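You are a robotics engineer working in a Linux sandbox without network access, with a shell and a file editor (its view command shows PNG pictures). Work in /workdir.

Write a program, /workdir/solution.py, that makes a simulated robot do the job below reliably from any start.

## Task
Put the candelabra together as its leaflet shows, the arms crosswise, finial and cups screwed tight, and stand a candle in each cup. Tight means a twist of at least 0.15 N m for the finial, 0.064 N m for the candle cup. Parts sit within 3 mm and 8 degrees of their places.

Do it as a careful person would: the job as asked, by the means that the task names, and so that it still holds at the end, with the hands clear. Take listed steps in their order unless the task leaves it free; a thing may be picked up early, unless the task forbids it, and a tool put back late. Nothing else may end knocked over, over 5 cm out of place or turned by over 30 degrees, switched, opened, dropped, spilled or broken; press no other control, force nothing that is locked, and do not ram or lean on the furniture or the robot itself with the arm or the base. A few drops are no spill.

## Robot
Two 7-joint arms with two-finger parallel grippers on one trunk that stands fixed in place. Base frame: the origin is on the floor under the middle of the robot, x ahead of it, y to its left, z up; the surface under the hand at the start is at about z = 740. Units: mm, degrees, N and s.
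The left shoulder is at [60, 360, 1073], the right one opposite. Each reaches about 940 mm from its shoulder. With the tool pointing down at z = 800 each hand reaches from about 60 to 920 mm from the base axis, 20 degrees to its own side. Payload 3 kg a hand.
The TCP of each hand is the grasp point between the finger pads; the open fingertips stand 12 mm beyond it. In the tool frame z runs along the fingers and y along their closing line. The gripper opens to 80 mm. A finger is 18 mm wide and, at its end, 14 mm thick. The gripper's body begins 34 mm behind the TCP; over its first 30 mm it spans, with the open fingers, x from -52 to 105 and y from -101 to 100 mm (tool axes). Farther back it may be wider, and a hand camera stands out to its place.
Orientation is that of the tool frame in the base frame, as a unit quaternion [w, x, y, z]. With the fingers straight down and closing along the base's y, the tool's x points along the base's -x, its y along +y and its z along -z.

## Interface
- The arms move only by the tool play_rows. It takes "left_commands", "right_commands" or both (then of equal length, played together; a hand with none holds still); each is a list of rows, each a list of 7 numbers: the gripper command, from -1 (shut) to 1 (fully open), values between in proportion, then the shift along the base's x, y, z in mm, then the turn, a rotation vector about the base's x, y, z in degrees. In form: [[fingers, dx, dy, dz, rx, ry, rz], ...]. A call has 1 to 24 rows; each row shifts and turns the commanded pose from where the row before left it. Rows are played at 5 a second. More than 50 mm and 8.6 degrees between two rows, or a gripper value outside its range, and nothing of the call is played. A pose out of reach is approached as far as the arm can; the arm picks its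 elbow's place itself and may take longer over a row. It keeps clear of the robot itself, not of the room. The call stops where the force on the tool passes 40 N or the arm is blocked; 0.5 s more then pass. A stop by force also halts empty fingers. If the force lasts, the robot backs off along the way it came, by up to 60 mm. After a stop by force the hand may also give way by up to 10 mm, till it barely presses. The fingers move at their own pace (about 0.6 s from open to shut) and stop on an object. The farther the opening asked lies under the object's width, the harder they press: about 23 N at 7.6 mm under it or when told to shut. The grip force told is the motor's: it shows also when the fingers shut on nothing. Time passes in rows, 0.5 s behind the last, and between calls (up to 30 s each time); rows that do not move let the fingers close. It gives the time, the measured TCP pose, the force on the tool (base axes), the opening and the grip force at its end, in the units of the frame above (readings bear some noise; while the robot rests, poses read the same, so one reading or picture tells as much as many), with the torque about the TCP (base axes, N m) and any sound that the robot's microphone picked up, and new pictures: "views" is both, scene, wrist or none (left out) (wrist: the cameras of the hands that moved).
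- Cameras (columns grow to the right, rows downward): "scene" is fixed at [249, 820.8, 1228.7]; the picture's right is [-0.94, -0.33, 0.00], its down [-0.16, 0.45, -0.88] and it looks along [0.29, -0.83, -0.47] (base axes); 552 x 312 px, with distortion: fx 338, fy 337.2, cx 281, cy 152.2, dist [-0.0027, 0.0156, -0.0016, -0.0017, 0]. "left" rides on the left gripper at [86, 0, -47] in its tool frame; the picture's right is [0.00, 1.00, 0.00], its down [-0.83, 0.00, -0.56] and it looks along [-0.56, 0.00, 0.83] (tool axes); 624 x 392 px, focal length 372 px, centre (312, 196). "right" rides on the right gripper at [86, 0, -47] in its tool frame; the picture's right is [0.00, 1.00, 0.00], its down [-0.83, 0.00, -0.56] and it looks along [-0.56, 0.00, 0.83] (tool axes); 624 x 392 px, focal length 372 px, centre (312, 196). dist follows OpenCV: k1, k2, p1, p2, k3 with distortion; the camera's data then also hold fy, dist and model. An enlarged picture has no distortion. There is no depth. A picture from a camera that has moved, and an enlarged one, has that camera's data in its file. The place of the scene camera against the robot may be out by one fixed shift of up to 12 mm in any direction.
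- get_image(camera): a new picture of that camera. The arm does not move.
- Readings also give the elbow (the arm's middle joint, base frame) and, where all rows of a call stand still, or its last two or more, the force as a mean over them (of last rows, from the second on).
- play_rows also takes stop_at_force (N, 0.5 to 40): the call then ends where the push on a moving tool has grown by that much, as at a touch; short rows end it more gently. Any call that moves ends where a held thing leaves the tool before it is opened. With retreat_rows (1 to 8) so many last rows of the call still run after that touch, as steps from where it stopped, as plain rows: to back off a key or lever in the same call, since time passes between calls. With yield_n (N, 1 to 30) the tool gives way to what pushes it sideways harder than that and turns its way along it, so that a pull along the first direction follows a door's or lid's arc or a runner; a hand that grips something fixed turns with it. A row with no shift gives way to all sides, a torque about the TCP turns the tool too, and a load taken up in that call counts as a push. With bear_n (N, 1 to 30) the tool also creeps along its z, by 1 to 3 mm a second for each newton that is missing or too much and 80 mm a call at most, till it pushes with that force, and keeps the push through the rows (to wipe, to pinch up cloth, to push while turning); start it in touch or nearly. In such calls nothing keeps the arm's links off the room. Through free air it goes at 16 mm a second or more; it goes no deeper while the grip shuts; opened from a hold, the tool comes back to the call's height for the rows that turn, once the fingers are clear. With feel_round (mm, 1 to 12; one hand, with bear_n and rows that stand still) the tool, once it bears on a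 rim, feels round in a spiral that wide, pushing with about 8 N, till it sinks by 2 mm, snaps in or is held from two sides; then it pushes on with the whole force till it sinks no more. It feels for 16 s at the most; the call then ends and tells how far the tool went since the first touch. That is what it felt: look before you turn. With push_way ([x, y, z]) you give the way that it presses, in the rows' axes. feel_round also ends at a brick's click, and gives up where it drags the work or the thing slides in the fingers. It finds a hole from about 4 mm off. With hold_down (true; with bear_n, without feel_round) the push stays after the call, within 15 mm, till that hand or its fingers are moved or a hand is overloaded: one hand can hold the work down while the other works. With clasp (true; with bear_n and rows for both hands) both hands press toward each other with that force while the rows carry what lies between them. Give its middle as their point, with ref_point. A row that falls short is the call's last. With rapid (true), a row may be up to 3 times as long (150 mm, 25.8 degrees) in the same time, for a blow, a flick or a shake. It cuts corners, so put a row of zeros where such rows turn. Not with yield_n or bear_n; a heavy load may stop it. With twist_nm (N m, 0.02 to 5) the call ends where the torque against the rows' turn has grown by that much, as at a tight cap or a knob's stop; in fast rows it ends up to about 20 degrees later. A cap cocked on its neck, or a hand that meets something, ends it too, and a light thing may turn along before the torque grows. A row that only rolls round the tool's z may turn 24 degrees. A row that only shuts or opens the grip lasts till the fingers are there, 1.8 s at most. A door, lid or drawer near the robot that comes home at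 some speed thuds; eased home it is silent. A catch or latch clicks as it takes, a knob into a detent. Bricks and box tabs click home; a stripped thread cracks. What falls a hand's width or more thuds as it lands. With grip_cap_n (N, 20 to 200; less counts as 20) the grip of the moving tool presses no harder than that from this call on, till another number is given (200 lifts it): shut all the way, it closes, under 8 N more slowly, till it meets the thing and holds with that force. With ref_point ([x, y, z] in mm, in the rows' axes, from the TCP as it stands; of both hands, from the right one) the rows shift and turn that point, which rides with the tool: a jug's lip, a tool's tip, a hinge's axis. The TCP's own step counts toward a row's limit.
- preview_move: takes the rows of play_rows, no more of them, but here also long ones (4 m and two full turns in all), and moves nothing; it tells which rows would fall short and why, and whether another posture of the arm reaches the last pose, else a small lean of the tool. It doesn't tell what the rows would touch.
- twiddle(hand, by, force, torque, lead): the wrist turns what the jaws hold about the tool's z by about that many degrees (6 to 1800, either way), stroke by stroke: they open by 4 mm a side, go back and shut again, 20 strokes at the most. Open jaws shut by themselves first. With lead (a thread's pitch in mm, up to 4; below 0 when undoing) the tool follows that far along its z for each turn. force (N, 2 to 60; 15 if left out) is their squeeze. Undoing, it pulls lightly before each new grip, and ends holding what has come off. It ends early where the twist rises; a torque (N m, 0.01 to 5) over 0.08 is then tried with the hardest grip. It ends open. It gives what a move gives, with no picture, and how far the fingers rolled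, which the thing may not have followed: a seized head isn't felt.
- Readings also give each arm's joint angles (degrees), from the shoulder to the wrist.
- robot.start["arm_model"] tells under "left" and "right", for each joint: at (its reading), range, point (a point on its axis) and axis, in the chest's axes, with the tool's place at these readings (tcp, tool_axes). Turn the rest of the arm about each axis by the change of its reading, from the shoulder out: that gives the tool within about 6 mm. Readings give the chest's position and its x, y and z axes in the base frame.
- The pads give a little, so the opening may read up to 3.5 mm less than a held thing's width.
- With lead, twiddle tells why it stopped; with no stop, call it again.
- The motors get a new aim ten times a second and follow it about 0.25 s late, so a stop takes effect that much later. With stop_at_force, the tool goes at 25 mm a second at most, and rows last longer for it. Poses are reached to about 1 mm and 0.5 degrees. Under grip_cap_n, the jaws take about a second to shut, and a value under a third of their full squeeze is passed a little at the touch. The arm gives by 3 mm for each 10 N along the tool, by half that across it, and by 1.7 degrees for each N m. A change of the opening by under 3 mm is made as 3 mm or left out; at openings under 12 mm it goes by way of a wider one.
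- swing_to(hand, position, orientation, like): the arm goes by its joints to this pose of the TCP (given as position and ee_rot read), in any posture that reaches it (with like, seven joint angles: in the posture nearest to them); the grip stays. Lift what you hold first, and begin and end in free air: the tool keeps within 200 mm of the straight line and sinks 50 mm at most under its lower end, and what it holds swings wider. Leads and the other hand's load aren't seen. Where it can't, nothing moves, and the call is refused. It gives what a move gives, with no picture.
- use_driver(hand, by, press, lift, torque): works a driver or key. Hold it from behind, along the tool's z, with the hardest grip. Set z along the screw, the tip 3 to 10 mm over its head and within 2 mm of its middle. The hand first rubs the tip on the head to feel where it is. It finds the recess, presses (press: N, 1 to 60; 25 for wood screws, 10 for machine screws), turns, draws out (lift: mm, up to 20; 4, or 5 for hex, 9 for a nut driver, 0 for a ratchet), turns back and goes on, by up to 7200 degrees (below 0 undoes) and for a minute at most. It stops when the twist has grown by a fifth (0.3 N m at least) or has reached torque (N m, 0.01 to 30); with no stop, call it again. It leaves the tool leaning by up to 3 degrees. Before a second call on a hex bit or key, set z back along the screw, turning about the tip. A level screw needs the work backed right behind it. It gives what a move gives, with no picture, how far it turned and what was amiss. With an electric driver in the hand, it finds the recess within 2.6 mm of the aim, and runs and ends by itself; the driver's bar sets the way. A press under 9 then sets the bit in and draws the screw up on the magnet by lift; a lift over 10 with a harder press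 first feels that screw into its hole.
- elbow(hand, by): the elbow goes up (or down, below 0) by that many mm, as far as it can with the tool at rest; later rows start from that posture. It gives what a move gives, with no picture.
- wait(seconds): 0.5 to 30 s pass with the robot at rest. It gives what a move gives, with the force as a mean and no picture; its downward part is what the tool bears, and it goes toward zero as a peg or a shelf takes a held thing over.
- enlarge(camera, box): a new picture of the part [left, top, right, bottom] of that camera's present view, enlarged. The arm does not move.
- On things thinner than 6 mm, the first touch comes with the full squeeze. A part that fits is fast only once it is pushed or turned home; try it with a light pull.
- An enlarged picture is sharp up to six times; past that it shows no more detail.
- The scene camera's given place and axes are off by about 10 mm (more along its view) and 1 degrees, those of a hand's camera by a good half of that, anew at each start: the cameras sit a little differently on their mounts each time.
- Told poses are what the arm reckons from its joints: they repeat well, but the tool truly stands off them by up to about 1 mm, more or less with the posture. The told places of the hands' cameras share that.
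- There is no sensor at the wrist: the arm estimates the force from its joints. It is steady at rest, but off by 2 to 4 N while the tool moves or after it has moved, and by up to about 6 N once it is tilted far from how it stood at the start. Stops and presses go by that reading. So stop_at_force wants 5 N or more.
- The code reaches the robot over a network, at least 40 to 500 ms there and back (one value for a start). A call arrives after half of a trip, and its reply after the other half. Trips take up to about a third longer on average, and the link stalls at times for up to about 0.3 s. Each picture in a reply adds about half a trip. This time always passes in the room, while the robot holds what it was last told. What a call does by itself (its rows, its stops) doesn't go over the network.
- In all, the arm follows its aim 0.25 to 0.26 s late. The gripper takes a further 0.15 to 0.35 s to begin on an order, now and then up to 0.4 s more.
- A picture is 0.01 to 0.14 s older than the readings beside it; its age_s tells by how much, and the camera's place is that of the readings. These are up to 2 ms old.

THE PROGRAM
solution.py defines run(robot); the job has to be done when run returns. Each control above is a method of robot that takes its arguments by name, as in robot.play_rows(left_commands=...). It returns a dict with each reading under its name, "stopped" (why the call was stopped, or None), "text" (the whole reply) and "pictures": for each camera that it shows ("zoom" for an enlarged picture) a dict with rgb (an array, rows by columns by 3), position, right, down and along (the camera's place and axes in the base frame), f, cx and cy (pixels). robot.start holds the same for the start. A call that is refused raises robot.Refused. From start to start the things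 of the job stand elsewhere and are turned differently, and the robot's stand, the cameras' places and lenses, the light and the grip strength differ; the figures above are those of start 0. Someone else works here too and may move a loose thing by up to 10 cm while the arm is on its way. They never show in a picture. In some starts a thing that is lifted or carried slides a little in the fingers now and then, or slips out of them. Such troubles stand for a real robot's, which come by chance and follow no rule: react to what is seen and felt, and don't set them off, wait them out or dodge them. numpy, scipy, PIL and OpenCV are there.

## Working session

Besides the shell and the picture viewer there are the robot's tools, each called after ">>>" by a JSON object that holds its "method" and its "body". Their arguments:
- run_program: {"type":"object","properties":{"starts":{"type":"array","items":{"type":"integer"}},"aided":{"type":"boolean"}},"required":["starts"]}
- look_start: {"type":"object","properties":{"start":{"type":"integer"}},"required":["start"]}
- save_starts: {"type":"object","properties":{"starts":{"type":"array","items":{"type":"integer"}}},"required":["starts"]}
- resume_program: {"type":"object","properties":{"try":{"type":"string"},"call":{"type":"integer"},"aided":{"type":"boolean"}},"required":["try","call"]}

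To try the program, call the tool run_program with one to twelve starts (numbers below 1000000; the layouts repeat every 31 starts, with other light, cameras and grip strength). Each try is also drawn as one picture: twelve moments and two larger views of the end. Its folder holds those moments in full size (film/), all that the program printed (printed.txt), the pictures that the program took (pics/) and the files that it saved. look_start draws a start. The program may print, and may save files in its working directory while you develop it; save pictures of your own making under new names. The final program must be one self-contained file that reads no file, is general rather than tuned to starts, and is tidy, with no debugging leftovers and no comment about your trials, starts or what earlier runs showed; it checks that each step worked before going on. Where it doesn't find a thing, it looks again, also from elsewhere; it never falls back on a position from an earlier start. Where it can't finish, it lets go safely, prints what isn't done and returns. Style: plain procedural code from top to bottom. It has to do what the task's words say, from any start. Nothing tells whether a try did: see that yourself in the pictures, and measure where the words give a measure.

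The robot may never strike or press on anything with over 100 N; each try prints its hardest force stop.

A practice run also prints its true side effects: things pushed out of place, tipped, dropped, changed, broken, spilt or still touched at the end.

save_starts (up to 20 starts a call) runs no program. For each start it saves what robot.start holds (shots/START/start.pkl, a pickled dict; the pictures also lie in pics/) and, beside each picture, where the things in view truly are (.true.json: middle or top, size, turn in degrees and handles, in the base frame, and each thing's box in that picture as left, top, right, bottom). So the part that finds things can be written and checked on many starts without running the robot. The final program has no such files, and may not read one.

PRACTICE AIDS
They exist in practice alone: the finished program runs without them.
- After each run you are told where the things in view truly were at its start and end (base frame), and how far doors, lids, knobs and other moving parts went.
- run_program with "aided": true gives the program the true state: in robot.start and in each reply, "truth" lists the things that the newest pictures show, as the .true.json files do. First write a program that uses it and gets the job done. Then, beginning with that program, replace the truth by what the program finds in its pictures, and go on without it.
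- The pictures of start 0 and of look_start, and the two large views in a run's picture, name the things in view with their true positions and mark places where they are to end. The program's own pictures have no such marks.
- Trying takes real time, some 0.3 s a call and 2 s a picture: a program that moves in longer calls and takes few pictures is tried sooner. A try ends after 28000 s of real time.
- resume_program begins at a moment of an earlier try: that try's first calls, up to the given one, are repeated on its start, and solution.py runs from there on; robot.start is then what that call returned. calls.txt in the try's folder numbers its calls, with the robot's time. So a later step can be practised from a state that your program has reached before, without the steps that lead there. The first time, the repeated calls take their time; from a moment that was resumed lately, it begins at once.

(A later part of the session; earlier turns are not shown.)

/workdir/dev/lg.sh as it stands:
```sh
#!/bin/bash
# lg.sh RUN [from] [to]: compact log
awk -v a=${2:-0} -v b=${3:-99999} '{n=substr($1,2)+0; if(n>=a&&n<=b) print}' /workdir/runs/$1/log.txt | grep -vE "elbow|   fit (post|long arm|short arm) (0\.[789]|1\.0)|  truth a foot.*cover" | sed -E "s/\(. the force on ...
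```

```bash
cd /workdir; cat src/h_act.py src/i_job.py
```

```text
# ---------------------------------------------------------------- taking and setting down

def approach(hand, grasp, opening):
    """Takes the open hand to the start of a grasp. Returns the views of the thing on the way.

    The camera of a hand that slants forward looks too flatly to tell depth, so it first looks from higher up.
    """
    yaw, pitch, _ = tool_angles(hand, grasp)
    lookout = lifted_clear(hand, make_pose(backed(grasp, 130)[:3, 3], tool_axes(yaw, pitch / 3)), opening)
    lookouts = [lookout] if pitch > 20 and strain(hand, lookout[None])[0] < 1 else []
    views = []
    for pose in lookouts + [backed(grasp, HOVER)]:
        travel(hand, pose, opening)
        views.append(look(hand))
    return views


def take(hand, thing, grasp, opening, least, most):
    """Shuts the fingers on a thing on the table, after a close look at it. Returns the tool's pose.

    The fingers are to stop between least and most. A grasp that fails by itself isn't tried again.
    """
    kind, before, planned = thing["kind"], thing["pose"], grasp
    state["failed"].append(planned)
    views = approach(hand, grasp, opening)
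    state["failed"].pop()
    slack = table_slack(kind, before)
    if not (confirm(views, thing, [1, 1] + slack[2:], 0.7) or confirm(views, thing, slack)):
        distrust(thing)
        find_missing(views, 0.2)
        raise Setback(f"the {kind} is not where it was seen")
    if kind == "candle" and thing.get("toppled") and not confirm_wick(views[0], thing):
        raise Setback("the candle's wick is at its other end")
    grasp = thing["pose"] @ inverse(before) @ grasp
    if not alike(grasp, planned, 6):
        raise Setback(f"the {kind} has moved")
    state["failed"].append(planned)
    settle(hand, backed(grasp, HOVER - 10))
    if feel(hand, (HOVER - 10) * grasp[:3, 2], 4) > 2.5:
        raise Setback(f"the hand met something on its way to the {kind}")
    tool = measured(hand)
    felt = set_fingers(hand, 0)
    trace("width", kind, hand, felt, reading(hand, "gripper_force"), tool_angles(hand, tool))
    if not least < felt < most:
        raise Setback(f"the fingers missed the {kind}")
    state["failed"].pop()
    return tool


def pick(hand, thing, grasp, opening):
    """Takes a thing from the table and lifts it a little. The fingers centre it, and square up an arm."""
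    width = GRASP[thing["kind"]][0]
    tool = take(hand, thing, grasp, opening, width - 5.5, width + 2.5)
    if thing["kind"] in SPAN:
        skew = wrap(tool_yaw(tool) - heading(thing["pose"][:3, 0]), 180)
        update(thing, thing["pose"] @ make_pose(0, turn(UP * skew)))
    grip = inverse(tool) @ thing["pose"]
    along = grip[:3, 2] @ -grip[:3, 3]
    thing["grip"] = shifted(grip, [0, -(grip[1, 3] + along * grip[1, 2]), 0])
    state["held"][hand] = thing
    glide(hand, shifted(state["aim"][hand], UP * 30), 10)


def let_go(hand, opening):
    """Opens the fingers and draws the hand back along them."""
    state["held"].pop(hand, None)
    set_fingers(hand, opening)
    glide(hand, backed(state["aim"][hand], HOVER), 15)


def set_down(hand, thing, pose, opening):
    """Lowers the held thing till it touches the table at that pose, and lets go."""
    travel(hand, shifted(pose @ inverse(thing["grip"]), UP * 62))
    confirm_grip(look(hand), thing)
    glide(hand, shifted(pose @ inverse(thing["grip"]), UP * 60))
    left = feel(hand, -UP * 48, 5)
    left = left + 12 if left > 2.5 else feel(hand, -UP * 15, 1.5, 6) - 3
    trace("set down", thing["kind"], left)
    if left > 16:
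        raise Setback(f"something is in the way of the {thing['kind']}")
    update(thing, settled(thing["kind"], shifted(pose, (measured(hand) @ thing["grip"] - pose)[:3, 3])))
    let_go(hand, opening)
    if angle_between(pose[:3, 2], thing["pose"][:3, 2]) > 10:
        find_again(hand, thing)


def make_room(thing, site):
    """Slides a thing that the hand can't get at into the open, or else takes a neighbour away."""
    plan = plan_drag(thing)
    if plan is not None:
        hand, grasp, width, step = plan
        trace("drag", thing["kind"], hand, grasp, step)
        take(hand, thing, grasp, width + 12, width / 4 - 1, width + 6)
        update(thing, shifted(thing["pose"], step * (1 - feel(hand, step, 4, 10) / np.linalg.norm(step))))
        let_go(hand, width + 12)
        find_again(hand, thing)
        return
    distances = [(np.linalg.norm(other["pose"][:2, 3] - thing["pose"][:2, 3]), other) for other in loose_things()]
    for distance, other in sorted(distances, key=lambda entry: entry[0]):
        if other is not thing and distance < 220 and shift(other, site):
            return
    distrust(thing)
    raise Setback(f"there is no way to take the {thing['kind']}")


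def shift(thing, site):
    """Brings a thing to a better place on the table. Tells whether the hand could get at it."""
    state["awkward"].append((thing["kind"], thing["pose"]))
    plan = plan_shift(thing, site)
    if plan is not None:
        hand, grasp, opening, pose = plan
        trace("shift", thing["kind"], hand, thing["pose"], pose)
        pick(hand, thing, grasp, opening)
        set_down(hand, thing, pose, opening)
    return plan is not None


def fetch(kind, hands):
    """Takes a part of that kind from above, after bringing it in or standing it up if need be."""
    site = things_of("post")[0]["pose"]
    for _ in range(8):
        parts = [thing for thing in things_of(kind) if not thing["fixed"]]
        if not parts:
            raise Setback(f"the {kind} is not found")
        parts.sort(key=lambda thing: np.linalg.norm(thing["pose"][:2, 3] - site[:2, 3]))
        for thing in parts:
            for hand, grasp, opening in good_grasps(thing, (0,), hands) if tilt(thing["pose"]) < 20 else ():
                pick(hand, thing, grasp, opening)
                return hand, thing
        if not any(shift(thing, site) for thing in parts):
            make_room(parts[0], site)
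    raise Setback(f"the {kind} can't be taken from above")


# ---------------------------------------------------------------- putting parts on

# For each threaded part: how high it rests on its stud before it is turned, the twist (N m) that
# ends the turning, the twist that is then felt with shut fingers, and the push down meanwhile.
THREAD = {"finial": (6.0, 0.2, 0.27, 2.5), "cup": (3.0, 0.14, 0.2, 0.0)}
PITCH = 1.0
PROBES = sorted(((1.3 * (i + j / 2), 1.126 * j) for i in range(-2, 3) for j in range(-2, 3) if abs(i + j) < 3),
                key=lambda probe: np.hypot(probe[0], 1.2 * probe[1]))


def turning_room(hand, kind, target, without):
    """The widest range of yaws, as (highest, lowest), through which the open hand can turn over a part at the target."""
    point = apply(target, UP * GRASP[kind][1])
    about = heading(point - SHOULDER[hand]) + WRIST_MIDDLE[hand]
    yaws = about + np.arange(-155.0, 156.0, 5)
    poses = np.array([make_pose(point, tool_axes(yaw)) for yaw in yaws])
    free = strain(hand, poses) < 0.9
    if kind != "finial":
        free &= clearance(hand, poses, GRASP[kind][0] + 21, obstacles(without)) > 5
    labels, count = ndimage.label(free)
    if not count:
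        return 0.0, 0.0
    widest = yaws[labels == np.argmax(np.bincount(labels)[1:]) + 1]
    return widest[-1], widest[0]


def placing_poses(hand, kind, grip, target):
    """The tool poses in reach that hold a part at the target, the handiest first."""
    yaws = (0, 180) if kind in SPAN else range(0, 360, 10)
    poses = np.array([target @ make_pose(0, turn(UP * yaw)) @ inverse(grip) for yaw in yaws])
    angles = np.array([tool_angles(hand, pose)[0] for pose in poses])
    effort = np.maximum(strain(hand, poses), strain(hand, np.array([shifted(pose, UP * 100) for pose in poses])))
    cost = 8 * effort + np.abs(angles - tool_angles(hand, state["aim"][hand])[0]) / 90
    if kind in ("cup", "candle"):
        inward = heading(things_of("post")[0]["pose"][:3, 3] - target[:3, 3])
        cost += np.abs(wrap(angles - inward)) / 20 - clearance(hand, poses, GRASP[kind][0] + 14, obstacles())
    return [poses[i] for i in np.argsort(cost) if effort[i] < 1.1]


def able_hands(kind, target):
    """The hands that can put a part on at the target, and turn it there if it has a thread."""
    grip = inverse(make_pose(UP * GRASP[kind][1], tool_axes(0)))
    hands = [hand for hand in HANDS if placing_poses(hand, kind, grip, target)
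             and (kind not in THREAD or np.subtract(*turning_room(hand, kind, target, ())) >= 35)]
    if not hands:
        raise Setback(f"the place of the {kind} is out of reach")
    return hands


def aim_at(hand, thing, base, offset, entry):
    """Looks at the base and the held thing from two sides. Returns the tool pose that seats the thing."""
    poses = placing_poses(hand, thing["kind"], thing["grip"], base["pose"] @ offset)
    if not poses:
        raise Setback(f"the place of the {thing['kind']} is out of reach")
    tool, views = poses[0], []
    spin = heading((inverse(base["pose"] @ offset) @ tool @ thing["grip"])[:3, 0])
    sides = [lifted_clear(hand, shifted(tool, UP * (entry + 35) + 65 * side * tool[:3, 1]), reading(hand, "grip_width"))
             for side in (1, -1)]
    for pose in sorted(sides, key=lambda pose: np.linalg.norm(pose[:3, 3] - state["aim"][hand][:3, 3])):
        travel(hand, pose if strain(hand, pose[None])[0] < 1.1 else shifted(tool, UP * (entry + 70)))
        views.append(look(hand))
    slid = confirm_grip(views[1], thing)
    slid = confirm_grip(views[0], thing) if slid is None else slid
    keep("aim", views)
    if (slid is None or slid > 8) and thing.get("regrips", 0) < 2:
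        thing["regrips"] = thing.get("regrips", 0) + 1
        raise Setback(f"the {thing['kind']} has slid in the fingers")
    confirm_stack(views)
    if base["kind"] != "post":
        confirm(views, base, [0.5, 0.5, 0, 0, 0, 1.0 * (base["kind"] in SPAN)])
    return base["pose"] @ offset @ make_pose(0, turn(UP * spin)) @ inverse(thing["grip"])


def put_on(hand, thing, base, offset):
    """Lowers the held thing over its post or stud, or into its cup, feeling for the way in."""
    kind = thing["kind"]
    entry = HEIGHT[base["kind"]] - offset[2, 3]
    seated = aim_at(hand, thing, base, offset, entry)
    travel(hand, shifted(seated, UP * (entry + 22)))
    thing.update(pose=base["pose"] @ offset, on=base, place=offset, fixed=True)
    lowest, enough = (THREAD[kind][0] - 1 if kind in THREAD else -1.0), 3.0
    if base["kind"] == "post":
        lowest = max(lowest, base["pose"][2, 3] + HEIGHT["post"] - 31 - seated[2, 3])
    if kind == "candle":
        enough = entry - 6
    above = entry + 16
    glide(hand, shifted(seated, UP * above))
    for count, probe in enumerate(PROBES):
        settle(hand, shifted(seated, seated[:3, :2] @ probe + UP * above))
        left = feel(hand, UP * (lowest - above), 1.2 if kind in ("cup", "candle") else 2.0, 6)
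        if left > enough and count % 6 == 0:
            depth = thing["grip"][2, 3]
            confirm_grip(look(hand), thing)
            left -= thing["grip"][2, 3] - depth
            lowest += thing["grip"][2, 3] - depth
        trace("put on", kind, np.array(probe), "left", left, "above seat", lowest + left, reading(hand, "ft_force"))
        if left <= enough:
            return
        above = measured(hand)[2, 3] - seated[2, 3] + 4
        glide(hand, shifted(state["aim"][hand], UP * 4), 5)
    feel(hand, UP * (entry + 22 - above), 5)
    thing.update(on=None, fixed=False)
    raise Setback(f"the {kind} does not go on")


def feel_tight(hand, kind, yaw):
    """Grips a part hard and turns it on by small steps. Tells whether it has resisted with enough twist."""
    _, _, twist, push = THREAD[kind]
    point = state["aim"][hand][:3, 3]
    glide(hand, make_pose(point, tool_axes(yaw + 4)))
    glide(hand, make_pose(point, tool_axes(yaw)))
    set_fingers(hand, 0)
    point = point - UP * push
    play(hand, [make_pose(point, tool_axes(yaw))] * 2)
    idle = reading(hand, "ft_torque")[2]
    for angle in np.cumsum(np.linspace(1.0, 3.0, 18 if kind == "finial" else 8)):
        play(hand, [make_pose(point, tool_axes(yaw - angle))] * 2)
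        trace("   snug", angle, reading(hand, "ft_torque")[2] - idle, reading(hand, "ft_force"), reading(hand, "grip_width"))
        if reading(hand, "ft_torque")[2] - idle > twist:
            return True
    set_fingers(hand, GRASP[kind][0] + 12)
    return False


def screw(hand, thing, axis):
    """Turns a part that sits on its stud till it is tight. axis is a point on the stud's axis."""
    kind = thing["kind"]
    rest, twist = THREAD[kind][:2]
    highest, lowest = turning_room(hand, kind, thing["pose"], (thing,))
    height, turned, stops = thing["pose"][2, 3] + GRASP[kind][1] + rest, thing.get("turned", 0.0), 0
    needed = 360 * rest / PITCH
    trace("screw", kind, hand, highest, lowest)
    while not thing.get("tight"):
        if turned > 1.7 * needed or highest - lowest < 25:
            raise Setback(f"the {kind} does not get tight")
        state["opening"][hand] = GRASP[kind][0] + 12
        glide(hand, make_pose([*axis[:2], height - min(turned, needed) / 360 * PITCH], tool_axes(highest)))
        reply = note(state["robot"].twiddle(hand=hand, by=float(highest - lowest), lead=PITCH, torque=twist))
        state["aim"][hand] = measured(hand)
        thing["turned"] = turned = turned + reply["fingers rolled"]
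        stops = stops + 1 if reply["stopped"] else 0
        if reply["stopped"]:
            trace("   twiddle", turned, reply["stopped"], tool_angles(hand, measured(hand)))
            if "twist" not in reply["stopped"] and "too hard" not in reply["stopped"]:
                raise Setback(f"turning the {kind}: {reply['stopped']}")
            state["opening"][hand] = GRASP[kind][0] + 12
            thing["tight"] = feel_tight(hand, kind, min(highest - 5, (highest + lowest) / 2 + 10)) or stops == 3


def covered(view, thing):
    """Whether a thing that isn't brass hides the brass that it sits on."""
    points = apply(thing["pose"], ring(7.0, 5.0 if thing["kind"] == "bead" else 28.0))
    return np.mean(brassiness(sample(view["rgb"], project(view, camera_pose(view), points)[None])) > 0.2) < 0.3


def height_over_seat(view, thing):
    """How far above its seat a part sits, or None if the view doesn't show it there."""
    if thing["kind"] in MATERIAL:
        return 0.0 if covered(view, thing) else None
    seat = thing["on"]["pose"] @ thing["place"]
    guesses = [shifted(seat, UP * rise) for rise in range(0, 70 if thing["on"]["kind"] == "post" else 1, 8)]
    pose = best_fit([view], thing, guesses, [0.2, 0.2, 5, 0, 0, 4 * (thing["kind"] in SPAN)], (8,))
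    return None if pose is None else pose[2, 3] - seat[2, 3]


def inspect(hand, thing):
    """Looks at a part that was put on, from a second side if need be. Returns its height over its seat."""
    views = []
    for attempt in range(3):
        if attempt or np.linalg.norm(state["aim"][hand][:2, 3] - thing["pose"][:2, 3]) > 10:
            yaw = heading(thing["pose"][:3, 3] - SHOULDER[hand]) + WRIST_MIDDLE[hand] + 70 * (attempt - 1)
            travel(hand, lifted_clear(hand, make_pose(thing["pose"][:3, 3] + UP * 120, tool_axes(yaw)), 60), 60)
        views.append(look(hand))
        keep("seat", views)
        base, thing["on"] = thing["on"], None
        try:
            confirm_stack(views)
        finally:
            thing.update(on=base, pose=base["pose"] @ thing["place"])
        rise = height_over_seat(views[-1], thing)
        trace("seated", thing["kind"], rise)
        if rise is not None and rise < 2.5 + (thing["kind"] in THREAD and not thing.get("tight")) * 7:
            break
    thing["doubtful"] = rise is None
    if rise is None:
        raise Setback(f"the {thing['kind']} is not in its place")
    return rise


def mount(kind, base, offset):
    """Puts a part of that kind in its place on the base, and checks it. Returns the part."""
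    target = base["pose"] @ offset
    thing = next((part for part in things_of(kind) if part.get("on") is base and np.allclose(part["place"], offset)), None)
    if thing is not None and thing.get("done"):
        return thing
    hands = able_hands(kind, target) if thing is None else [min(HANDS, key=lambda hand: -SIDE[hand] * target[1, 3])]
    if thing is None:
        hand, thing = fetch(kind, hands)
        put_on(hand, thing, base, offset)
        axis = (measured(hand) @ thing["grip"])[:3, 3]
        state["held"].pop(hand)
        set_fingers(hand, GRASP[kind][0] + 12)
    else:
        hand = hands[0]
        inspect(hand, thing)
        axis = thing["pose"][:3, 3]
        if kind in THREAD and not thing.get("tight"):
            hand = max(HANDS, key=lambda hand: np.subtract(*turning_room(hand, kind, thing["pose"], (thing,))))
            grasp = make_pose(axis + UP * (GRASP[kind][1] + THREAD[kind][0]), tool_axes(np.mean(turning_room(hand, kind, thing["pose"], (thing,)))))
            travel(hand, backed(grasp, HOVER), GRASP[kind][0] + 14)
            if feel(hand, -UP * HOVER, 4) > 2.5:
                raise Setback(f"the hand met something on its way to the {kind}")
    if kind in THREAD and not thing.get("tight"):
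        checkpoint("screw")
        screw(hand, thing, axis)
    let_go(hand, GRASP[kind][0] + 12)
    if inspect(hand, thing) > 2.5:
        raise Setback(f"the {kind} sits too high")
    thing["done"] = True
    return thing


# ---------------------------------------------------------------- the job

def free_hand(hand):
    """Gets a hand out of wherever it is: it keeps hold of a loose part and lets go of anything else."""
    thing = state["held"].get(hand)
    loose = thing is not None and (thing["kind"] == "post" or not thing["fixed"])
    if loose and abs(reading(hand, "grip_width") - GRASP[thing["kind"]][0]) < 7:
        feel(hand, UP * 30, 5, 15)
        return
    if thing is not None:
        state["held"].pop(hand)
        lose(thing)
    if state["opening"][hand] == 0:
        set_fingers(hand, min(reading(hand, "grip_width") + 14, 80))
    if state["aim"][hand][2, 3] < (1000 if state["aim"][hand][2, 2] < -0.99 else TABLE + 50):
        feel(hand, -HOVER * state["aim"][hand][:3, 2], 5, 15)


def put_aside(hand):
    """Sets what the hand holds down on a free spot."""
    thing = state["held"][hand]
    site = choose_site() if thing["kind"] == "post" else things_of("post")[0]["pose"]
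    grasp, opening = state["aim"][hand], GRASP[thing["kind"]][0] + 20
    update(thing, grasp @ thing["grip"])
    if tilt(thing["pose"]) > 20 and thing["kind"] in TILTS and (righting(thing, grasp) @ grasp[:3, 2])[2] > -0.45:
        rotation = turn(unit(np.cross(thing["pose"][:3, 2], UP)) * (tilt(thing["pose"]) - 90))
    else:
        rotation = righting(thing, grasp)
    pose = set_down_pose(hand, thing, grasp, opening, rotation, site)
    if pose is None:
        raise Setback(f"there is no free spot for the {thing['kind']}")
    set_down(hand, thing, pose, opening)


def recover():
    """After a setback: frees the hands, looks where things are now, and sets down what is held."""
    busy = [hand for hand in HANDS if not parked(hand)]
    for hand in busy:
        free_hand(hand)
    if things_of("post"):
        look_near(busy[0] if busy else HANDS[0])
        for hand in list(state["held"]):
            put_aside(hand)
        look_everywhere()


def persist(step, *arguments):
    """Does a step, looking again and trying anew after each setback."""
    for attempt in range(10):
        try:
            if attempt:
                recover()
            return step(*arguments)
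        except Setback as setback:
            print(f"setback: {setback}")
            last = setback
    raise last


def begin():
    """Stands the foot where both hands can work on it, and puts the first part on."""
    post = things_of("post")[0]
    if len(riders(post)) == 1:
        site = choose_site()
        trace("site", site)
        for _ in range(20):
            due = in_the_way(site) + [post] * int(np.linalg.norm(site[:2, 3] - post["pose"][:2, 3]) > 15)
            if not due:
                break
            if not shift(due[0], site):
                make_room(due[0], site)
        align_cameras()
        checkpoint("site")
    mount("bell cover", post, make_pose(UP * SEAT["bell cover"]))


def build():
    persist(begin)
    post = things_of("post")[0]
    for kind, seat in SEAT.items():
        persist(mount, kind, post, make_pose(UP * seat, turn(UP * 90 * (kind == "short arm"))))
        checkpoint(kind)
    cups = []
    for kind in SPAN:
        for end in (1, -1):
            cups.append(persist(mount, "cup", things_of(kind)[0], make_pose([end * SPAN[kind], 0, DISH_TOP])))
            checkpoint("cup")
    for cup in cups:
        persist(mount, "candle", cup, make_pose(UP * CUP_FLOOR))
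    checkpoint("end")


def undone():
    """The parts that are not known to be in place."""
    counts = {kind: count - sum(thing.get("done", False) for thing in things_of(kind)) for kind, count in COUNT.items()}
    return ", ".join(f"{count} x {kind}" for kind, count in counts.items() if count and kind != "foot")


def retire(hand):
    """Sets down what the hand still holds, and takes it clear of the table."""
    try:
        if not parked(hand):
            free_hand(hand)
        if hand in state["held"]:
            put_aside(hand)
        travel(hand, PARK[hand], 80)
    except Setback as setback:
        print(f"the {hand} hand has stopped: {setback}")


def run(robot):
    state.clear()
    state.update(robot=robot, reply=robot.start, model=robot.start["arm_model"], things=[], held={}, gain={}, doubt=9.0,
                 mount={}, failed=[], awkward=[], mirages=[], opening={hand: 80 for hand in HANDS})
    state["aim"] = {hand: measured(hand) for hand in HANDS}
    for hand in HANDS:
        make_view(hand, robot.start["pictures"][hand])
    try:
        persist(survey)
        build()
        print("the candelabra is complete")
    except Setback as setback:
        print(f"not finished, as {setback}; not in place: {undone()}")
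    for hand in HANDS if things_of("post") else ():
        retire(hand)
```

```bash
cd /workdir; cat dev/z_dev.py; W=190 dev/lg.sh 037_start115 | head -150
```

```text
# ================================================================ development only
import pickle, traceback
DEV={'j':open('joints.txt','w'),'n':0,'log':open('log.txt','w'),'k':0}
def fmt(a):
    if isinstance(a,np.ndarray) and a.shape==(4,4):
        return '<%.1f,%.1f,%.1f y%.1f t%.1f>'%(*a[:3,3],heading(a[:3,0]) if tilt(a)<45 or tilt(a)>135 else heading(a[:3,2]),tilt(a))
    if isinstance(a,np.ndarray): return str(a.round(1).tolist())
    if isinstance(a,(float,np.floating)): return '%.2f'%a
    return str(a)
def trace(*a):
    print('#%d t%.0f'%(DEV['n'],state['reply']['time_s']),*map(fmt,a),file=DEV['log'],flush=True)
def slim(): return {k:v for k,v in state.items() if k not in('robot','reply')}
def checkpoint(name):
    pickle.dump(slim(),open('cp_%d.pkl'%DEV['n'],'wb'));trace('CHECKPOINT',name);truth_line()
def keep(name,views):
    if name=='aim':
        T=DEV.get('truth') or [];trace('   truth',*['%s%s y%d'%(t['name'][-6:],[int(v) for v in t['centre']],t['yaw']) for t in T if 'foot' in t['name'] or ('arm' in t['name'] and t['centre'][2]>790)])
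    pickle.dump((slim(),[dict(v,rgb=v['rgb'].astype('f2')) for v in views]),open('%s_%d.pkl'%(name,DEV['n']),'wb'))
def truth_line(r=60):
    T=DEV.get('truth')
    if T and things_of('post'):
        p=things_of('post')[0]['pose'][:2,3]
        trace('  truth',*['%s%s y%d t%d z%s'%(t['name'][-6:],[int(v) for v in t['centre'][:2]],t['yaw'],t['tilt'],t['foot_top_z'][0]) for t in T if np.hypot(*(t['centre'][:2]-p))<110 and (t['foot_top_z'][0]>745 or 'foot' in t['name'])])
class Spy:
    def __init__(s,r): s.r=r;s.start=r.start;s.Refused=r.Refused
    def __getattr__(s,name):
        def f(**k):
            if state['reply']['time_s']>DEV.get('cap',4500): raise RuntimeError('dev time cap')
            r=getattr(s.r,name)(**k);DEV['n']+=1
            if name not in('get_image','wait'):
                for h in HANDS:
                    if k.get('hand')==h or h+'_commands' in k:
                        w,x,y,z=r[h+'_ee_rot'];P=make_pose(r[h+'_position'],Rotation.from_quat([x,y,z,w]).as_matrix())
                        _print(DEV['n'],name[:5],h[0],'%.0f'%r['time_s'],fmt(P[:3,3]),fmt(tool_angles(h,P)),'e',np.round(r[h+'_elbow']).astype(int).tolist(),'j',np.round(r[h+'_joint angles']).astype(int).tolist(),'F',r[h+'_ft_force'],r[h+'_ft_torque'][2],'w',r[h+'_grip_width'],file=DEV['j'],flush=True)
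            if r.get('truth'):
                DEV['truth']=r['truth']
                if name=='get_image': DEV['seen']=(DEV.get('seen',[])+[r['truth']])[-3:]
            extra=[l for l in r['text'].split('\n') if l and not l.startswith(('left_','right_','chest','time_s','left joints','right joints','stops so'))]
            if extra and name in('play_rows','wait','swing_to') : trace('   reply',[l[:260] for l in extra])
            return r
        return f
_print=print
def print(*a,**k):
    _print(*a,**k)
    if 'file' not in k: trace('PRINT',*a)
_run=run
def resume(robot,path,n):
    state.update(awkward=[],mirages=[]);state.update(pickle.load(open(path,'rb')));state.update(robot=Spy(robot),reply=robot.start);DEV['n']=n
def run(robot):
    try: experiment(robot) if 'experiment' in globals() else _run(Spy(robot))
    except Exception: traceback.print_exc()
#63 t79 surveyed {}
#63 t79 site <490.0,-30.0,740.0 y0.0 t0.0>
#63 t79 shift cup right <503.3,-77.9,740.0 y127.7 t0.0> <680.0,-200.0,740.0 y127.7 t0.0>
#68 t107    fit cup 1.00 [0.4, -0.2, 0.0] <503.6,-78.1,740.0 y127.7 t0.0>
#73 t116 width cup right 41.80 34.00 [89.9, -0.1, -0.1]
#77 t121    grip cup [1.0, 1.0, 0.11, 0.07, 0.05] [0.0, -0.1, -0.0] free 1.00 [0.3, -0.1, -0.2] 0.56
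#80 t128 set down cup -0.20
#82 t131 shift post right <555.0,-230.9,740.0 y15.9 t0.0> <490.0,-30.0,740.0 y0.0 t0.0>
#90 t143 width post right 10.10 33.60 [101.4, 0.0, 0.2]
#96 t151    grip post [0.65, 0.65, 0.66, 0.05, 0.06] [0.2, 0.3, -0.6] free 0.70 [2.0, 0.7, -1.1] 1.85
#99 t155    reply ["stopped in row 11 (right force
#99 t158 set down post -0.50
#152 t230 CHECKPOINT site
#155 t234    fit bell cover 0.99 [0.9, 0.4, 0.0] <585.7,30.6,740.0 y82.7 t0.0>
#160 t243 width bell cover right 0.00 22.10 [149.8, -0.2, -0.1]
#160 t243 PRINT setback: the fingers missed the bell cover
#171 t260    gone bell cover <585.7,30.6,740.0 y82.7 t0.0>
#171 t260    found bell cover <636.7,-28.7,740.0 y162.5 t0.0> 0.75 {'bell cover': 1}
#171 t260 site <491.0,-30.2,740.0 y1.6 t0.0>
#222 t331 CHECKPOINT site
#225 t334    fit bell cover 1.00 [0.2, -0.5, 0.0] <637.0,-29.2,740.0 y162.5 t0.0>
#230 t343 width bell cover right 25.90 34.60 [130.1, 0.1, 0.0]
#237 t352    grip bell cover [0.95, 0.95, 0.24, 0.1, 0.1] [-0.1, -0.0, -0.0] free 0.93 [-0.9, -0.1, 0.7] 0.82
#237 t352    truth
#244 t368 put on bell cover [0.0, 0.0] left -1.86 above seat 53.00 [-0.8, 0.2, -2.1]
#249 t373    fit bell cover 0.96 [-0.2, -0.3, 0.7] <490.7,-30.7,760.7 y1.7 t0.0>
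#249 t373 seated bell cover 0.73
#249 t373 CHECKPOINT bell cover
#262 t395 width long arm left 24.80 34.20 [-88.1, 0.1, -0.1]
#270 t406    grip long arm [1.0, 1.0, 1.0, 1.0, 1.0] [-1.2, 0.0, 1.5] free 1.00 [-2.1, -0.1, 2.5] 0.90
#270 t406    truth
#276 t418 put on long arm [0.0, 0.0] left 1.78 above seat 46.50 [0.1, -0.1, 0.1]
#281 t423 seated long arm 1.27
#281 t423 CHECKPOINT long arm
#281 t423 shift collar left <821.2,384.0,740.0 y51.1 t0.0> <720.0,380.0,740.0 y51.1 t0.0>
#285 t440    fit collar 0.95 [0.2, -0.9, 0.0] <821.4,383.1,740.0 y51.1 t0.0>
#290 t449 width collar left 28.10 33.60 [-0.1, -0.0, 0.2]
#292 t451    reply ['stopped in row 4 (left hand): the held thing left the tool; the commanded pose is now the measured one']
#292 t452 PRINT setback: the collar slipped out of the fingers
#302 t467    found collar <823.5,384.4,740.0 y158.3 t0.0> 0.54 {'collar': 1}
#302 t467 shift collar left <823.5,384.4,740.0 y158.3 t0.0> <720.0,380.0,740.0 y158.3 t0.0>
#305 t482    fit collar 0.96 [-0.8, -0.3, 0.0] <822.8,384.1,740.0 y158.3 t0.0>
#310 t491 width collar left 30.20 34.40 [-70.0, -0.1, -0.1]
#314 t496    grip collar [1.0, 0.11, 0.0, 0.0, 0.0] [-0.0, -0.0, 0.3] free 1.00 [-0.0, -0.0, 0.6] 1.40
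#317 t500    reply ["stopped in row 11 (left force
#317 t503 set down collar -0.30
#319 t506 PRINT setback: there is no way to take the bead
#329 t531    found bead <908.5,218.6,758.8 y56.0 t90.0> 0.21 {'bead': 1}
#329 t531 PRINT setback: there is no way to take the bead
#335 t540    found {'bead': 1}
#398 t628    found bead <920.0,214.6,758.8 y102.7 t90.0> 0.59 {'bead': 1}
#398 t628 PRINT setback: there is no way to take the bead
#407 t643    found {'bead': 1}
#473 t735    found bead <906.2,245.5,758.8 y-47.8 t90.0> 0.55 {'bead': 1}
#473 t735 shift bead left <906.2,245.5,758.8 y-47.8 t90.0> <454.5,242.9,758.8 y72.2 t90.0>
#481 t773    fit bead 0.53 none None
#481 t773    fit bead 0.52 [-0.4, 0.6, 0.0] <905.9,246.1,758.8 y-46.4 t90.0>
#486 t782 width bead left 35.60 33.50 [133.5, -45.0, -0.0]
#488 t783    reply ['stopped in row 4 (left hand): the held thing left the tool; the commanded pose is now the measured one']
#488 t785 PRINT setback: the bead slipped out of the fingers
#497 t799    gone candle <451.6,-390.3,740.0 y0.0 t0.0>
#497 t799    found {'bead': 1, 'candle': 1}
#563 t891    found candle <452.3,-390.1,740.0 y0.0 t0.0> 0.50 bead <975.5,197.3,740.0 y0.0 t0.0> 0.46 {'bead': 1, 'candle': 1}
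#563 t891 PRINT setback: there is no way to take the bead
#572 t908    found bead <565.4,269.6,758.8 y26.3 t90.0> 0.20 {'bead': 1}
#572 t908 drag bead left <581.6,277.6,758.8 y105.0 t150.0> [50.0, 86.6, 0.0]
#577 t916    fit bead 0.35 none None
#577 t916    fit bead 0.52 [3.1, -11.3, 0.0] <568.5,258.3,758.8 y21.4 t90.0>
#577 t916 PRINT setback: the bead has moved
#586 t929    gone bead <568.5,258.3,758.8 y21.4 t90.0>
#586 t929    found bead <955.4,189.6,758.8 y20.7 t90.0> 0.22 {'bead': 1}
#586 t929 PRINT setback: there is no way to take the bead
#592 t938    found bead <970.8,178.4,758.8 y88.7 t90.0> 0.21 {'bead': 1}
#592 t938 PRINT setback: there is no way to take the bead
#598 t947    found {'bead': 1}
#664 t1039    found bead <991.8,196.6,758.8 y-178.8 t90.0> 0.24 {'bead': 1}
#664 t1039 PRINT setback: there is no way to take the bead
#664 t1039 PRINT not finished, as there is no way to take the bead; not in place: 1 x bead, 1 x short arm, 1 x collar, 1 x finial, 4 x cup, 4 x candle
```

```bash
cd /workdir; ls runs/037_start115 | head -40; cat runs/037_start115/printed.txt | head -60; cat dev/t7.py; cat dev/lib0.py | head -40
```

```text
aim_237.pkl
aim_270.pkl
calls.txt
cp_152.pkl
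cp_222.pkl
cp_249.pkl
cp_281.pkl
film
film.png
joints.txt
log.txt
pics
printed.txt
seat_249.pkl
seat_281.pkl
solution.py
setback: the fingers missed the bell cover
setback: the collar slipped out of the fingers
setback: there is no way to take the bead
setback: there is no way to take the bead
setback: there is no way to take the bead
setback: the bead slipped out of the fingers
setback: there is no way to take the bead
setback: the bead has moved
setback: there is no way to take the bead
setback: there is no way to take the bead
setback: there is no way to take the bead
not finished, as there is no way to take the bead; not in place: 1 x bead, 1 x short arm, 1 x collar, 1 x finial, 4 x cup, 4 x candle
from vis import *
import pickle
R=pickle.load(open('rooms.pkl','rb'))
def scene(s):
    reset();tb,e,L=R[s]
    state['table']=dict(right=-650 if tb['right']<-625 else -600,left=490 if tb['right']<-625 else 540,front=min(tb['front'],300) if s<12 else 300)
    if L: p=make_pose([L[0]['centre'][0]-94,L[0]['centre'][1],740],turn(UP*(L[0]['yaw']+90)))
    elif e: p=e[0]
    else: p=make_pose([900,-40,740])
    state['things']=[dict(kind='leaflet',pose=p,fixed=True)]
    for u in truth(s):
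        k=u['kind']
        if k=='leaflet':continue
        p=resting(k,u['centre'],u['yaw']+180,90) if k=='finial' else resting(k,u['centre'],u['yaw'])
        state['things'].append(dict(kind=k,pose=p,fixed=k=='foot'))
        if k=='foot': state['things'].append(dict(kind='post',pose=p,fixed=True));state['things'][-2]['on']=state['things'][-1]
    state['aim']=dict(PARK)
def go(hand,goal,op,log):
    if route(hand,state['aim'][hand],goal,op,held_load(hand)) is None: log.append('NOROUTE');print(hand,state['aim'][hand][:3,3].round(),tool_angles(hand,state['aim'][hand]).round(),goal[:3,3].round(),tool_angles(hand,goal).round())
    state['aim']=dict(PARK);state['aim'][hand]=goal
def shift(t,site,log):
    state['awkward'].append((t['kind'],t['pose']));p=plan_shift(t,site)
    if p is None and (d:=plan_drag(t)):
        log.append(f"drag {t['kind']} {d[0]} {tool_angles(d[0],d[1])[0]:.0f} {d[3].round()}");t['pose']=shifted(t['pose'],d[3]);p=plan_shift(t,site)
    if p is None: log.append(f"CANNOT {t['kind']} {t['pose'][:2,3].round()}");return False
    hand,g,op,pose=p;go(hand,backed(g,HOVER),op,log);t['grip']=inverse(g)@t['pose'];state['held'][hand]=t;state['aim'][hand]=shifted(g,UP*20)
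    if t['kind']=='post': things_of('foot')[0]['pose']=pose
    tool=pose@inverse(t['grip']);go(hand,shifted(tool,UP*25),op,log);state['held']={}
    log.append(f"{t['kind'][:4]}({tool_angles(hand,g)[1]:.0f}>{tool_angles(hand,tool)[1]:.0f})"+(f"{hand[0]}{pose[:2,3].round()}{heading(pose[:3,2]):.0f}" if tilt(pose)>45 else ''));t['pose']=pose;state['aim'][hand]=backed(tool,HOVER);return True
if __name__=='__main__':
  for s in map(int,sys.argv[1:]):
    scene(s);t0=time.process_time();log=[]
    site=choose_site()
    for t in in_the_way(site): shift(t,site,log)
    post=things_of('post')[0]
    if np.linalg.norm(site[:3,3]-post['pose'][:3,3])>1: shift(post,site,log)
    log.append('|')
    for part in finished(site)[2:]:
        c=[t for t in loose_things() if t['kind']==part['kind']]
        if not c: log.append('absent');continue
        t=min(c,key=lambda t:np.linalg.norm(t['pose'][:2,3]-site[:2,3]))
        H=able_hands(part['kind'],part['pose'])
        if len(H)<2: log.append('only'+H[0]+part['kind'])
        for k in range(4):
            G=good_grasps(t,(0,),H) if tilt(t['pose'])<20 else []
            if G:
                hand,g,op=G[0];go(hand,backed(g,HOVER),op,log)
                c=clearance(hand,[g],op,obstacles([t]))[0]
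                if c<8: log.append(f"tight {t['kind']} {c:.0f}")
                t['grip']=inverse(g)@t['pose'];state['held'][hand]=t;state['aim'][hand]=shifted(g,UP*20)
                go(hand,lifted_clear(hand,shifted(placing_poses(hand,t['kind'],t['grip'],part['pose'])[0],UP*40),30),30,log);state['held']={}
                if t['kind'] in THREAD: log.append('w%d'%np.subtract(*turning_room(hand,t['kind'],part['pose'],())))
                break
            if not shift(t,site,log):break
        t['pose']=part['pose'];t['fixed']=True
    print(s,site[:2,3].round(),round(heading(site[:3,0])),' '.join(log),round(time.process_time()-t0))
import numpy as np, cv2, pickle, json
from scipy.spatial.transform import Rotation as Rot
S={}
def upd(r):
    S.update({k:v for k,v in r.items() if k not in('pictures',)})
    return r
def pose(h):
    q=S[h+'_ee_rot']
    return np.array(S[h+'_position'],float), Rot.from_quat([q[1],q[2],q[3],q[0]]).as_matrix()
def down(yaw=0,pitch=0):
    return Rot.from_euler('z',yaw,degrees=True).as_matrix()@Rot.from_euler('y',-pitch,degrees=True).as_matrix()@np.diag([-1.,1,-1])
G={'left':1.0,'right':1.0}
CMD={}
def move(robot,h,p,R=None,g=None,step=40,rstep=8,**kw):
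    p0,R0=pose(h)
    if R is None:R=R0
    if g is not None:G[h]=g
    d=np.array(p,float)-p0; rv=np.degrees(Rot.from_matrix(R@R0.T).as_rotvec())
    n=int(max(1,np.ceil(np.linalg.norm(d)/step),np.ceil(np.linalg.norm(rv)/rstep)))
    rows=[[G[h],*(d/n),*(rv/n)]]*n
    rows=[[float(x) for x in r] for r in rows]
    for i in range(0,n,24):
        r=upd(robot.play_rows(**{h+'_commands':rows[i:i+24]},**kw))
        if r['stopped']: print('stopped',r['stopped']);break
    return r
def save(name,pic):
    cv2.imwrite(name+'.png',pic['rgb'][...,::-1])
    json.dump({k:(np.asarray(v).tolist()) for k,v in pic.items() if k!='rgb'},open(name+'.json','w'))
def proj(pic,P):
    d=np.asarray(P,float)-pic['position']
    z=d@pic['along']
    return np.stack([pic['cx']+pic['f']*(d@pic['right'])/z,pic['cy']+pic['f']*(d@pic['down'])/z],-1)
def zoom(robot,h,pic,P,w):
    u,v=proj(pic,P); hh=w*392/624
    u=np.clip(u,w/2,624-w/2);v=np.clip(v,hh/2,392-hh/2)
    return robot.enlarge(camera=h,box=[int(u-w/2),int(v-hh/2),int(u+w/2),int(v+hh/2)])['pictures']['zoom']
def look_pose(target,dist,yaw,elev):
    # camera looks at target from dist with elevation elev (deg) heading yaw
    pitch=(90-elev)-34.3
    R=down(yaw,pitch)
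```

```bash
cd /workdir; for r in 117 122 123; do echo == $r; W=170 dev/lg.sh 037_start$r | grep -n -B12 -A8 "setback: the foot\|does not go on" | cut -c1-190 | grep -v "snug\|twiddle" | head -90; done
```

```text
== 117
2-#64 t79 site <490.0,-120.0,740.0 y0.0 t0.0>
3-#64 t79 shift cup right <540.1,-44.1,740.0 y140.9 t0.0> <540.0,100.0,740.0 y140.9 t0.0>
4-#69 t107    fit cup 0.96 [0.3, -0.1, 0.0] <540.4,-44.3,740.0 y140.9 t0.0>
5-#73 t114 width cup right 43.10 22.70 [90.0, -0.0, -0.2]
6-#77 t119    grip cup [1.0, 1.0, 0.0, 0.0, 0.03] [0.0, -0.2, 0.0] free 1.00 [0.5, -0.3, -0.6] 0.21
7-#80 t126 set down cup -0.60
8-#82 t129 shift post right <480.0,-177.2,740.0 y-8.7 t0.0> <490.0,-120.0,740.0 y0.0 t0.0>
9-#91 t142 width post right 9.90 22.80 [81.7, -0.2, -0.0]
10-#95 t147    grip post [0.7, 0.7, 0.45, 0.1, 0.04] [0.4, -0.3, -1.4] free 0.78 [1.2, -0.3, -1.8] 0.50
11-#98 t151    reply ["stopped in row 11 (right force
12-#98 t154 set down post -2.10
13-#125 t188    fit post 0.04 none None
14:#125 t188 PRINT setback: the foot is not where it was
15-#134 t203    found {}
16-#134 t203 site <490.0,-60.0,740.0 y0.0 t0.0>
17-#134 t203 shift post left <540.3,-41.3,740.0 y2.6 t0.0> <490.0,-60.0,740.0 y0.0 t0.0>
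18-#142 t217 width post left 9.90 23.20 [-89.1, -0.1, -0.2]
19-#147 t222    grip post [0.57, 0.58, 0.58, 0.13, 0.06] [0.3, -0.4, -1.6] free 0.75 [2.0, -0.5, -2.2] 1.47
20-#150 t226    reply ["stopped in row 11 (left force
21-#150 t229 set down post -0.70
22-#194 t286 CHECKPOINT site
--
218-#893 t1777 put on candle [0.0, 2.3] left 22.59 above seat 18.82 [-0.4, 1.0, 0.8]
219-#898 t1781    reply ["stopped in row 5 (right force
220-#898 t1783 put on candle [0.0, -2.3] left 24.09 above seat 20.32 [0.8, 1.0, 1.9]
221-#902 t1786    reply ["stopped in row 6 (right force
222-#902 t1788 put on candle [-1.3, 2.3] left 23.09 above seat 19.32 [0.4, 1.5, 2.1]
223-#907 t1792    reply ["stopped in row 6 (right force
224-#907 t1793 put on candle [-1.3, -2.3] left 22.89 above seat 19.12 [1.0, 1.2, 2.3]
225-#912 t1797    reply ["stopped in row 5 (right force
226-#912 t1799 put on candle [1.3, 2.3] left 22.49 above seat 18.72 [0.9, 1.2, 0.8]
227-#917 t1803    reply ["stopped in row 5 (right force
228-#919 t1806    grip candle [1.0, 1.0, 0.85, 0.56, 0.58] [-0.0, -0.0, -0.1] free 1.00 [-0.2, 0.0, 0.3] 3.47
229-#919 t1806 put on candle [1.3, -2.3] left 23.05 above seat 19.42 [1.8, 0.7, 0.8]
230:#921 t1809 PRINT setback: the candle does not go on
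231-#928 t1818    found {}
232-#931 t1822    grip candle [0.67, 0.67, 0.37, 0.38, 0.36] [0.0, 0.0, -0.1] free 0.67 [-0.1, 0.1, -0.6] 2.39
233-#934 t1826    reply ["stopped in row 10 (right force
234-#934 t1829 set down candle 1.00
235-#939 t1835    fit candle 0.95 [-0.6, -0.2, 0.0] <380.1,79.9,740.0 y-109.8 t0.0>
236-#942 t1842 width candle right 35.20 23.00 [80.0, -0.3, -0.2]
237-#951 t1853    grip candle [0.88, 0.88, 0.58, 0.44, 0.44] [0.1, -0.1, 0.5] free 0.94 [0.6, -0.3, -0.3] 0.37
238-#951 t1853    truth
== 122
38-#291 t424    reply ["stopped in row 5 (left force
39-#291 t426 put on long arm [1.3, 0.0] left 30.15 above seat 75.03 [-2.3, -2.6, -4.0]
40-#296 t430    reply ["stopped in row 5 (left force
41-#296 t431 put on long arm [-0.6, 1.1] left 30.25 above seat 75.13 [-0.3, -0.7, -2.1]
42-#301 t440 put on long arm [-0.6, -1.1] left 0.45 above seat 45.33 [0.0, -4.0, -0.5]
43-#306 t445 seated long arm 0.70
44-#306 t445 CHECKPOINT long arm
45-#310 t450    fit bead 0.80 [0.8, 0.3, 0.0] <469.8,47.7,740.0 y0.0 t0.0>
46-#315 t459 width bead left 36.50 29.00 [-220.2, 0.3, -0.0]
47-#322 t468    grip bead [1.0, 0.07, 0.09, 0.16, 0.1] [-0.0, -0.1, 0.7] free 1.00 [-1.5, -1.0, 2.6] 3.06
48-#322 t468    truth
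49-#322 t468    fit post 0.32 none None
50:#322 t468 PRINT setback: the foot is not where it was
51-#333 t486    found {}
52-#336 t493    grip bead [1.0, 1.0, 0.08, 0.11, 0.13] [-0.0, -0.0, -0.0] free 1.00 [-2.2, -0.0, 2.3] 1.26
53-#339 t498    reply ["stopped in row 11 (left force
54-#339 t500 set down bead 1.00
55-#344 t506    fit bead 0.87 [0.3, -0.5, 0.0] <380.5,-180.4,740.0 y-179.8 t0.0>
56-#348 t514 width bead left 36.50 29.20 [-39.9, -0.0, 0.1]
57-#355 t522    grip bead [1.0, 1.0, 0.1, 0.12, 0.13] [-0.0, -0.1, 0.3] free 1.00 [-1.8, -0.1, 2.0] 0.64
58-#355 t522    truth
--
226-#938 t1859 put on candle [0.0, 2.3] left 23.02 above seat 19.30 [-1.4, 0.5, 2.0]
227-#943 t1863    reply ["stopped in row 7 (right force
228-#943 t1865 put on candle [0.0, -2.3] left 24.42 above seat 20.70 [-0.3, 0.5, 2.4]
229-#946 t1867    reply ["stopped in row 6 (right force
230-#946 t1869 put on candle [-1.3, 2.3] left 23.42 above seat 19.70 [-0.4, -0.9, 1.9]
231-#951 t1873    reply ["stopped in row 6 (right force
232-#951 t1875 put on candle [-1.3, -2.3] left 23.92 above seat 20.20 [-1.9, -1.2, 1.1]
233-#956 t1879    reply ["stopped in row 7 (right force
234-#956 t1881 put on candle [1.3, 2.3] left 24.22 above seat 20.50 [-0.7, -0.4, 1.8]
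235-#961 t1885    reply ["stopped in row 6 (right force
236-#963 t1888    grip candle [0.98, 0.76, 0.76, 0.39, 0.51] [-0.0, -0.0, -0.1] free 1.00 [-0.3, 0.0, 0.2] 2.49
237-#963 t1888 put on candle [1.3, -2.3] left 24.19 above seat 20.60 [-0.5, -0.1, 0.6]
238:#965 t1891 PRINT setback: the candle does not go on
239-#972 t1901    found {}
240-#975 t1905    grip candle [0.89, 0.89, 0.38, 0.35, 0.24] [0.0, -0.0, 0.3] free 0.92 [0.5, -0.2, -0.6] 1.32
241-#978 t1909    reply ["stopped in row 10 (right force
242-#978 t1912 set down candle 1.20
243-#983 t1918    fit candle 0.78 [0.1, 0.4, 0.0] <440.7,100.7,740.0 y70.3 t0.0>
244-#988 t1926 width candle right 34.80 28.90 [70.0, 0.2, -0.1]
245-#997 t1939    grip candle [0.79, 0.5, 0.52, 0.47, 0.4] [-0.0, 0.2, 0.5] free 0.96 [-0.8, 0.3, 2.2] 3.40
246-#997 t1939    truth
== 123
2-#69 t92 site <490.0,-120.0,740.0 y0.0 t0.0>
3-#69 t92 shift cup left <520.9,3.9,740.0 y-146.6 t0.0> <520.0,60.0,740.0 y-146.6 t0.0>
4-#75 t120    fit cup 0.98 [-1.1, -0.2, 0.0] <519.8,3.7,740.0 y-146.6 t0.0>
5-#80 t130 width cup left 41.90 39.70 [-69.9, 0.1, 0.1]
6-#84 t135    grip cup [1.0, 1.0, 0.14, 0.07, 0.0] [-0.0, -0.1, -0.4] free 0.97 [-0.5, 0.3, 0.4] 1.08
7-#87 t139    reply ["stopped in row 11 (left force
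8-#87 t142 set down cup -1.40
9-#89 t146 shift post right <567.4,-249.4,740.0 y6.0 t0.0> <490.0,-120.0,740.0 y-0.0 t0.0>
10-#101 t166 width post right 9.90 40.10 [101.8, 0.2, -0.0]
11-#106 t172    grip post [0.44, 0.44, 0.21, 0.1, 0.1] [0.1, -0.1, -1.8] free 0.79 [2.4, -0.7, -3.1] 1.23
12-#109 t180 set down post -2.10
13-#136 t217    fit post 0.00 none None
14:#136 t217 PRINT setback: the foot is not where it was
15-#146 t234    found {}
16-#146 t234 site <490.0,-120.0,740.0 y0.0 t0.0>
17-#146 t234 shift post right <423.2,-126.8,740.0 y-2.0 t0.0> <490.0,-120.0,740.0 y0.0 t0.0>
18-#162 t263 width post right 9.90 40.00 [90.6, 0.1, 0.2]
19-#166 t268    grip post [0.52, 0.53, 0.53, 0.08, 0.09] [0.4, -0.0, -2.5] free 0.79 [1.7, -0.1, -2.9] 0.94
20-#169 t275 set down post -2.10
21-#224 t352    fit post 0.57 [2.1, 0.2, 0.0] <489.9,-122.2,740.0 y-0.9 t0.0>
22-#224 t352 CHECKPOINT site
```

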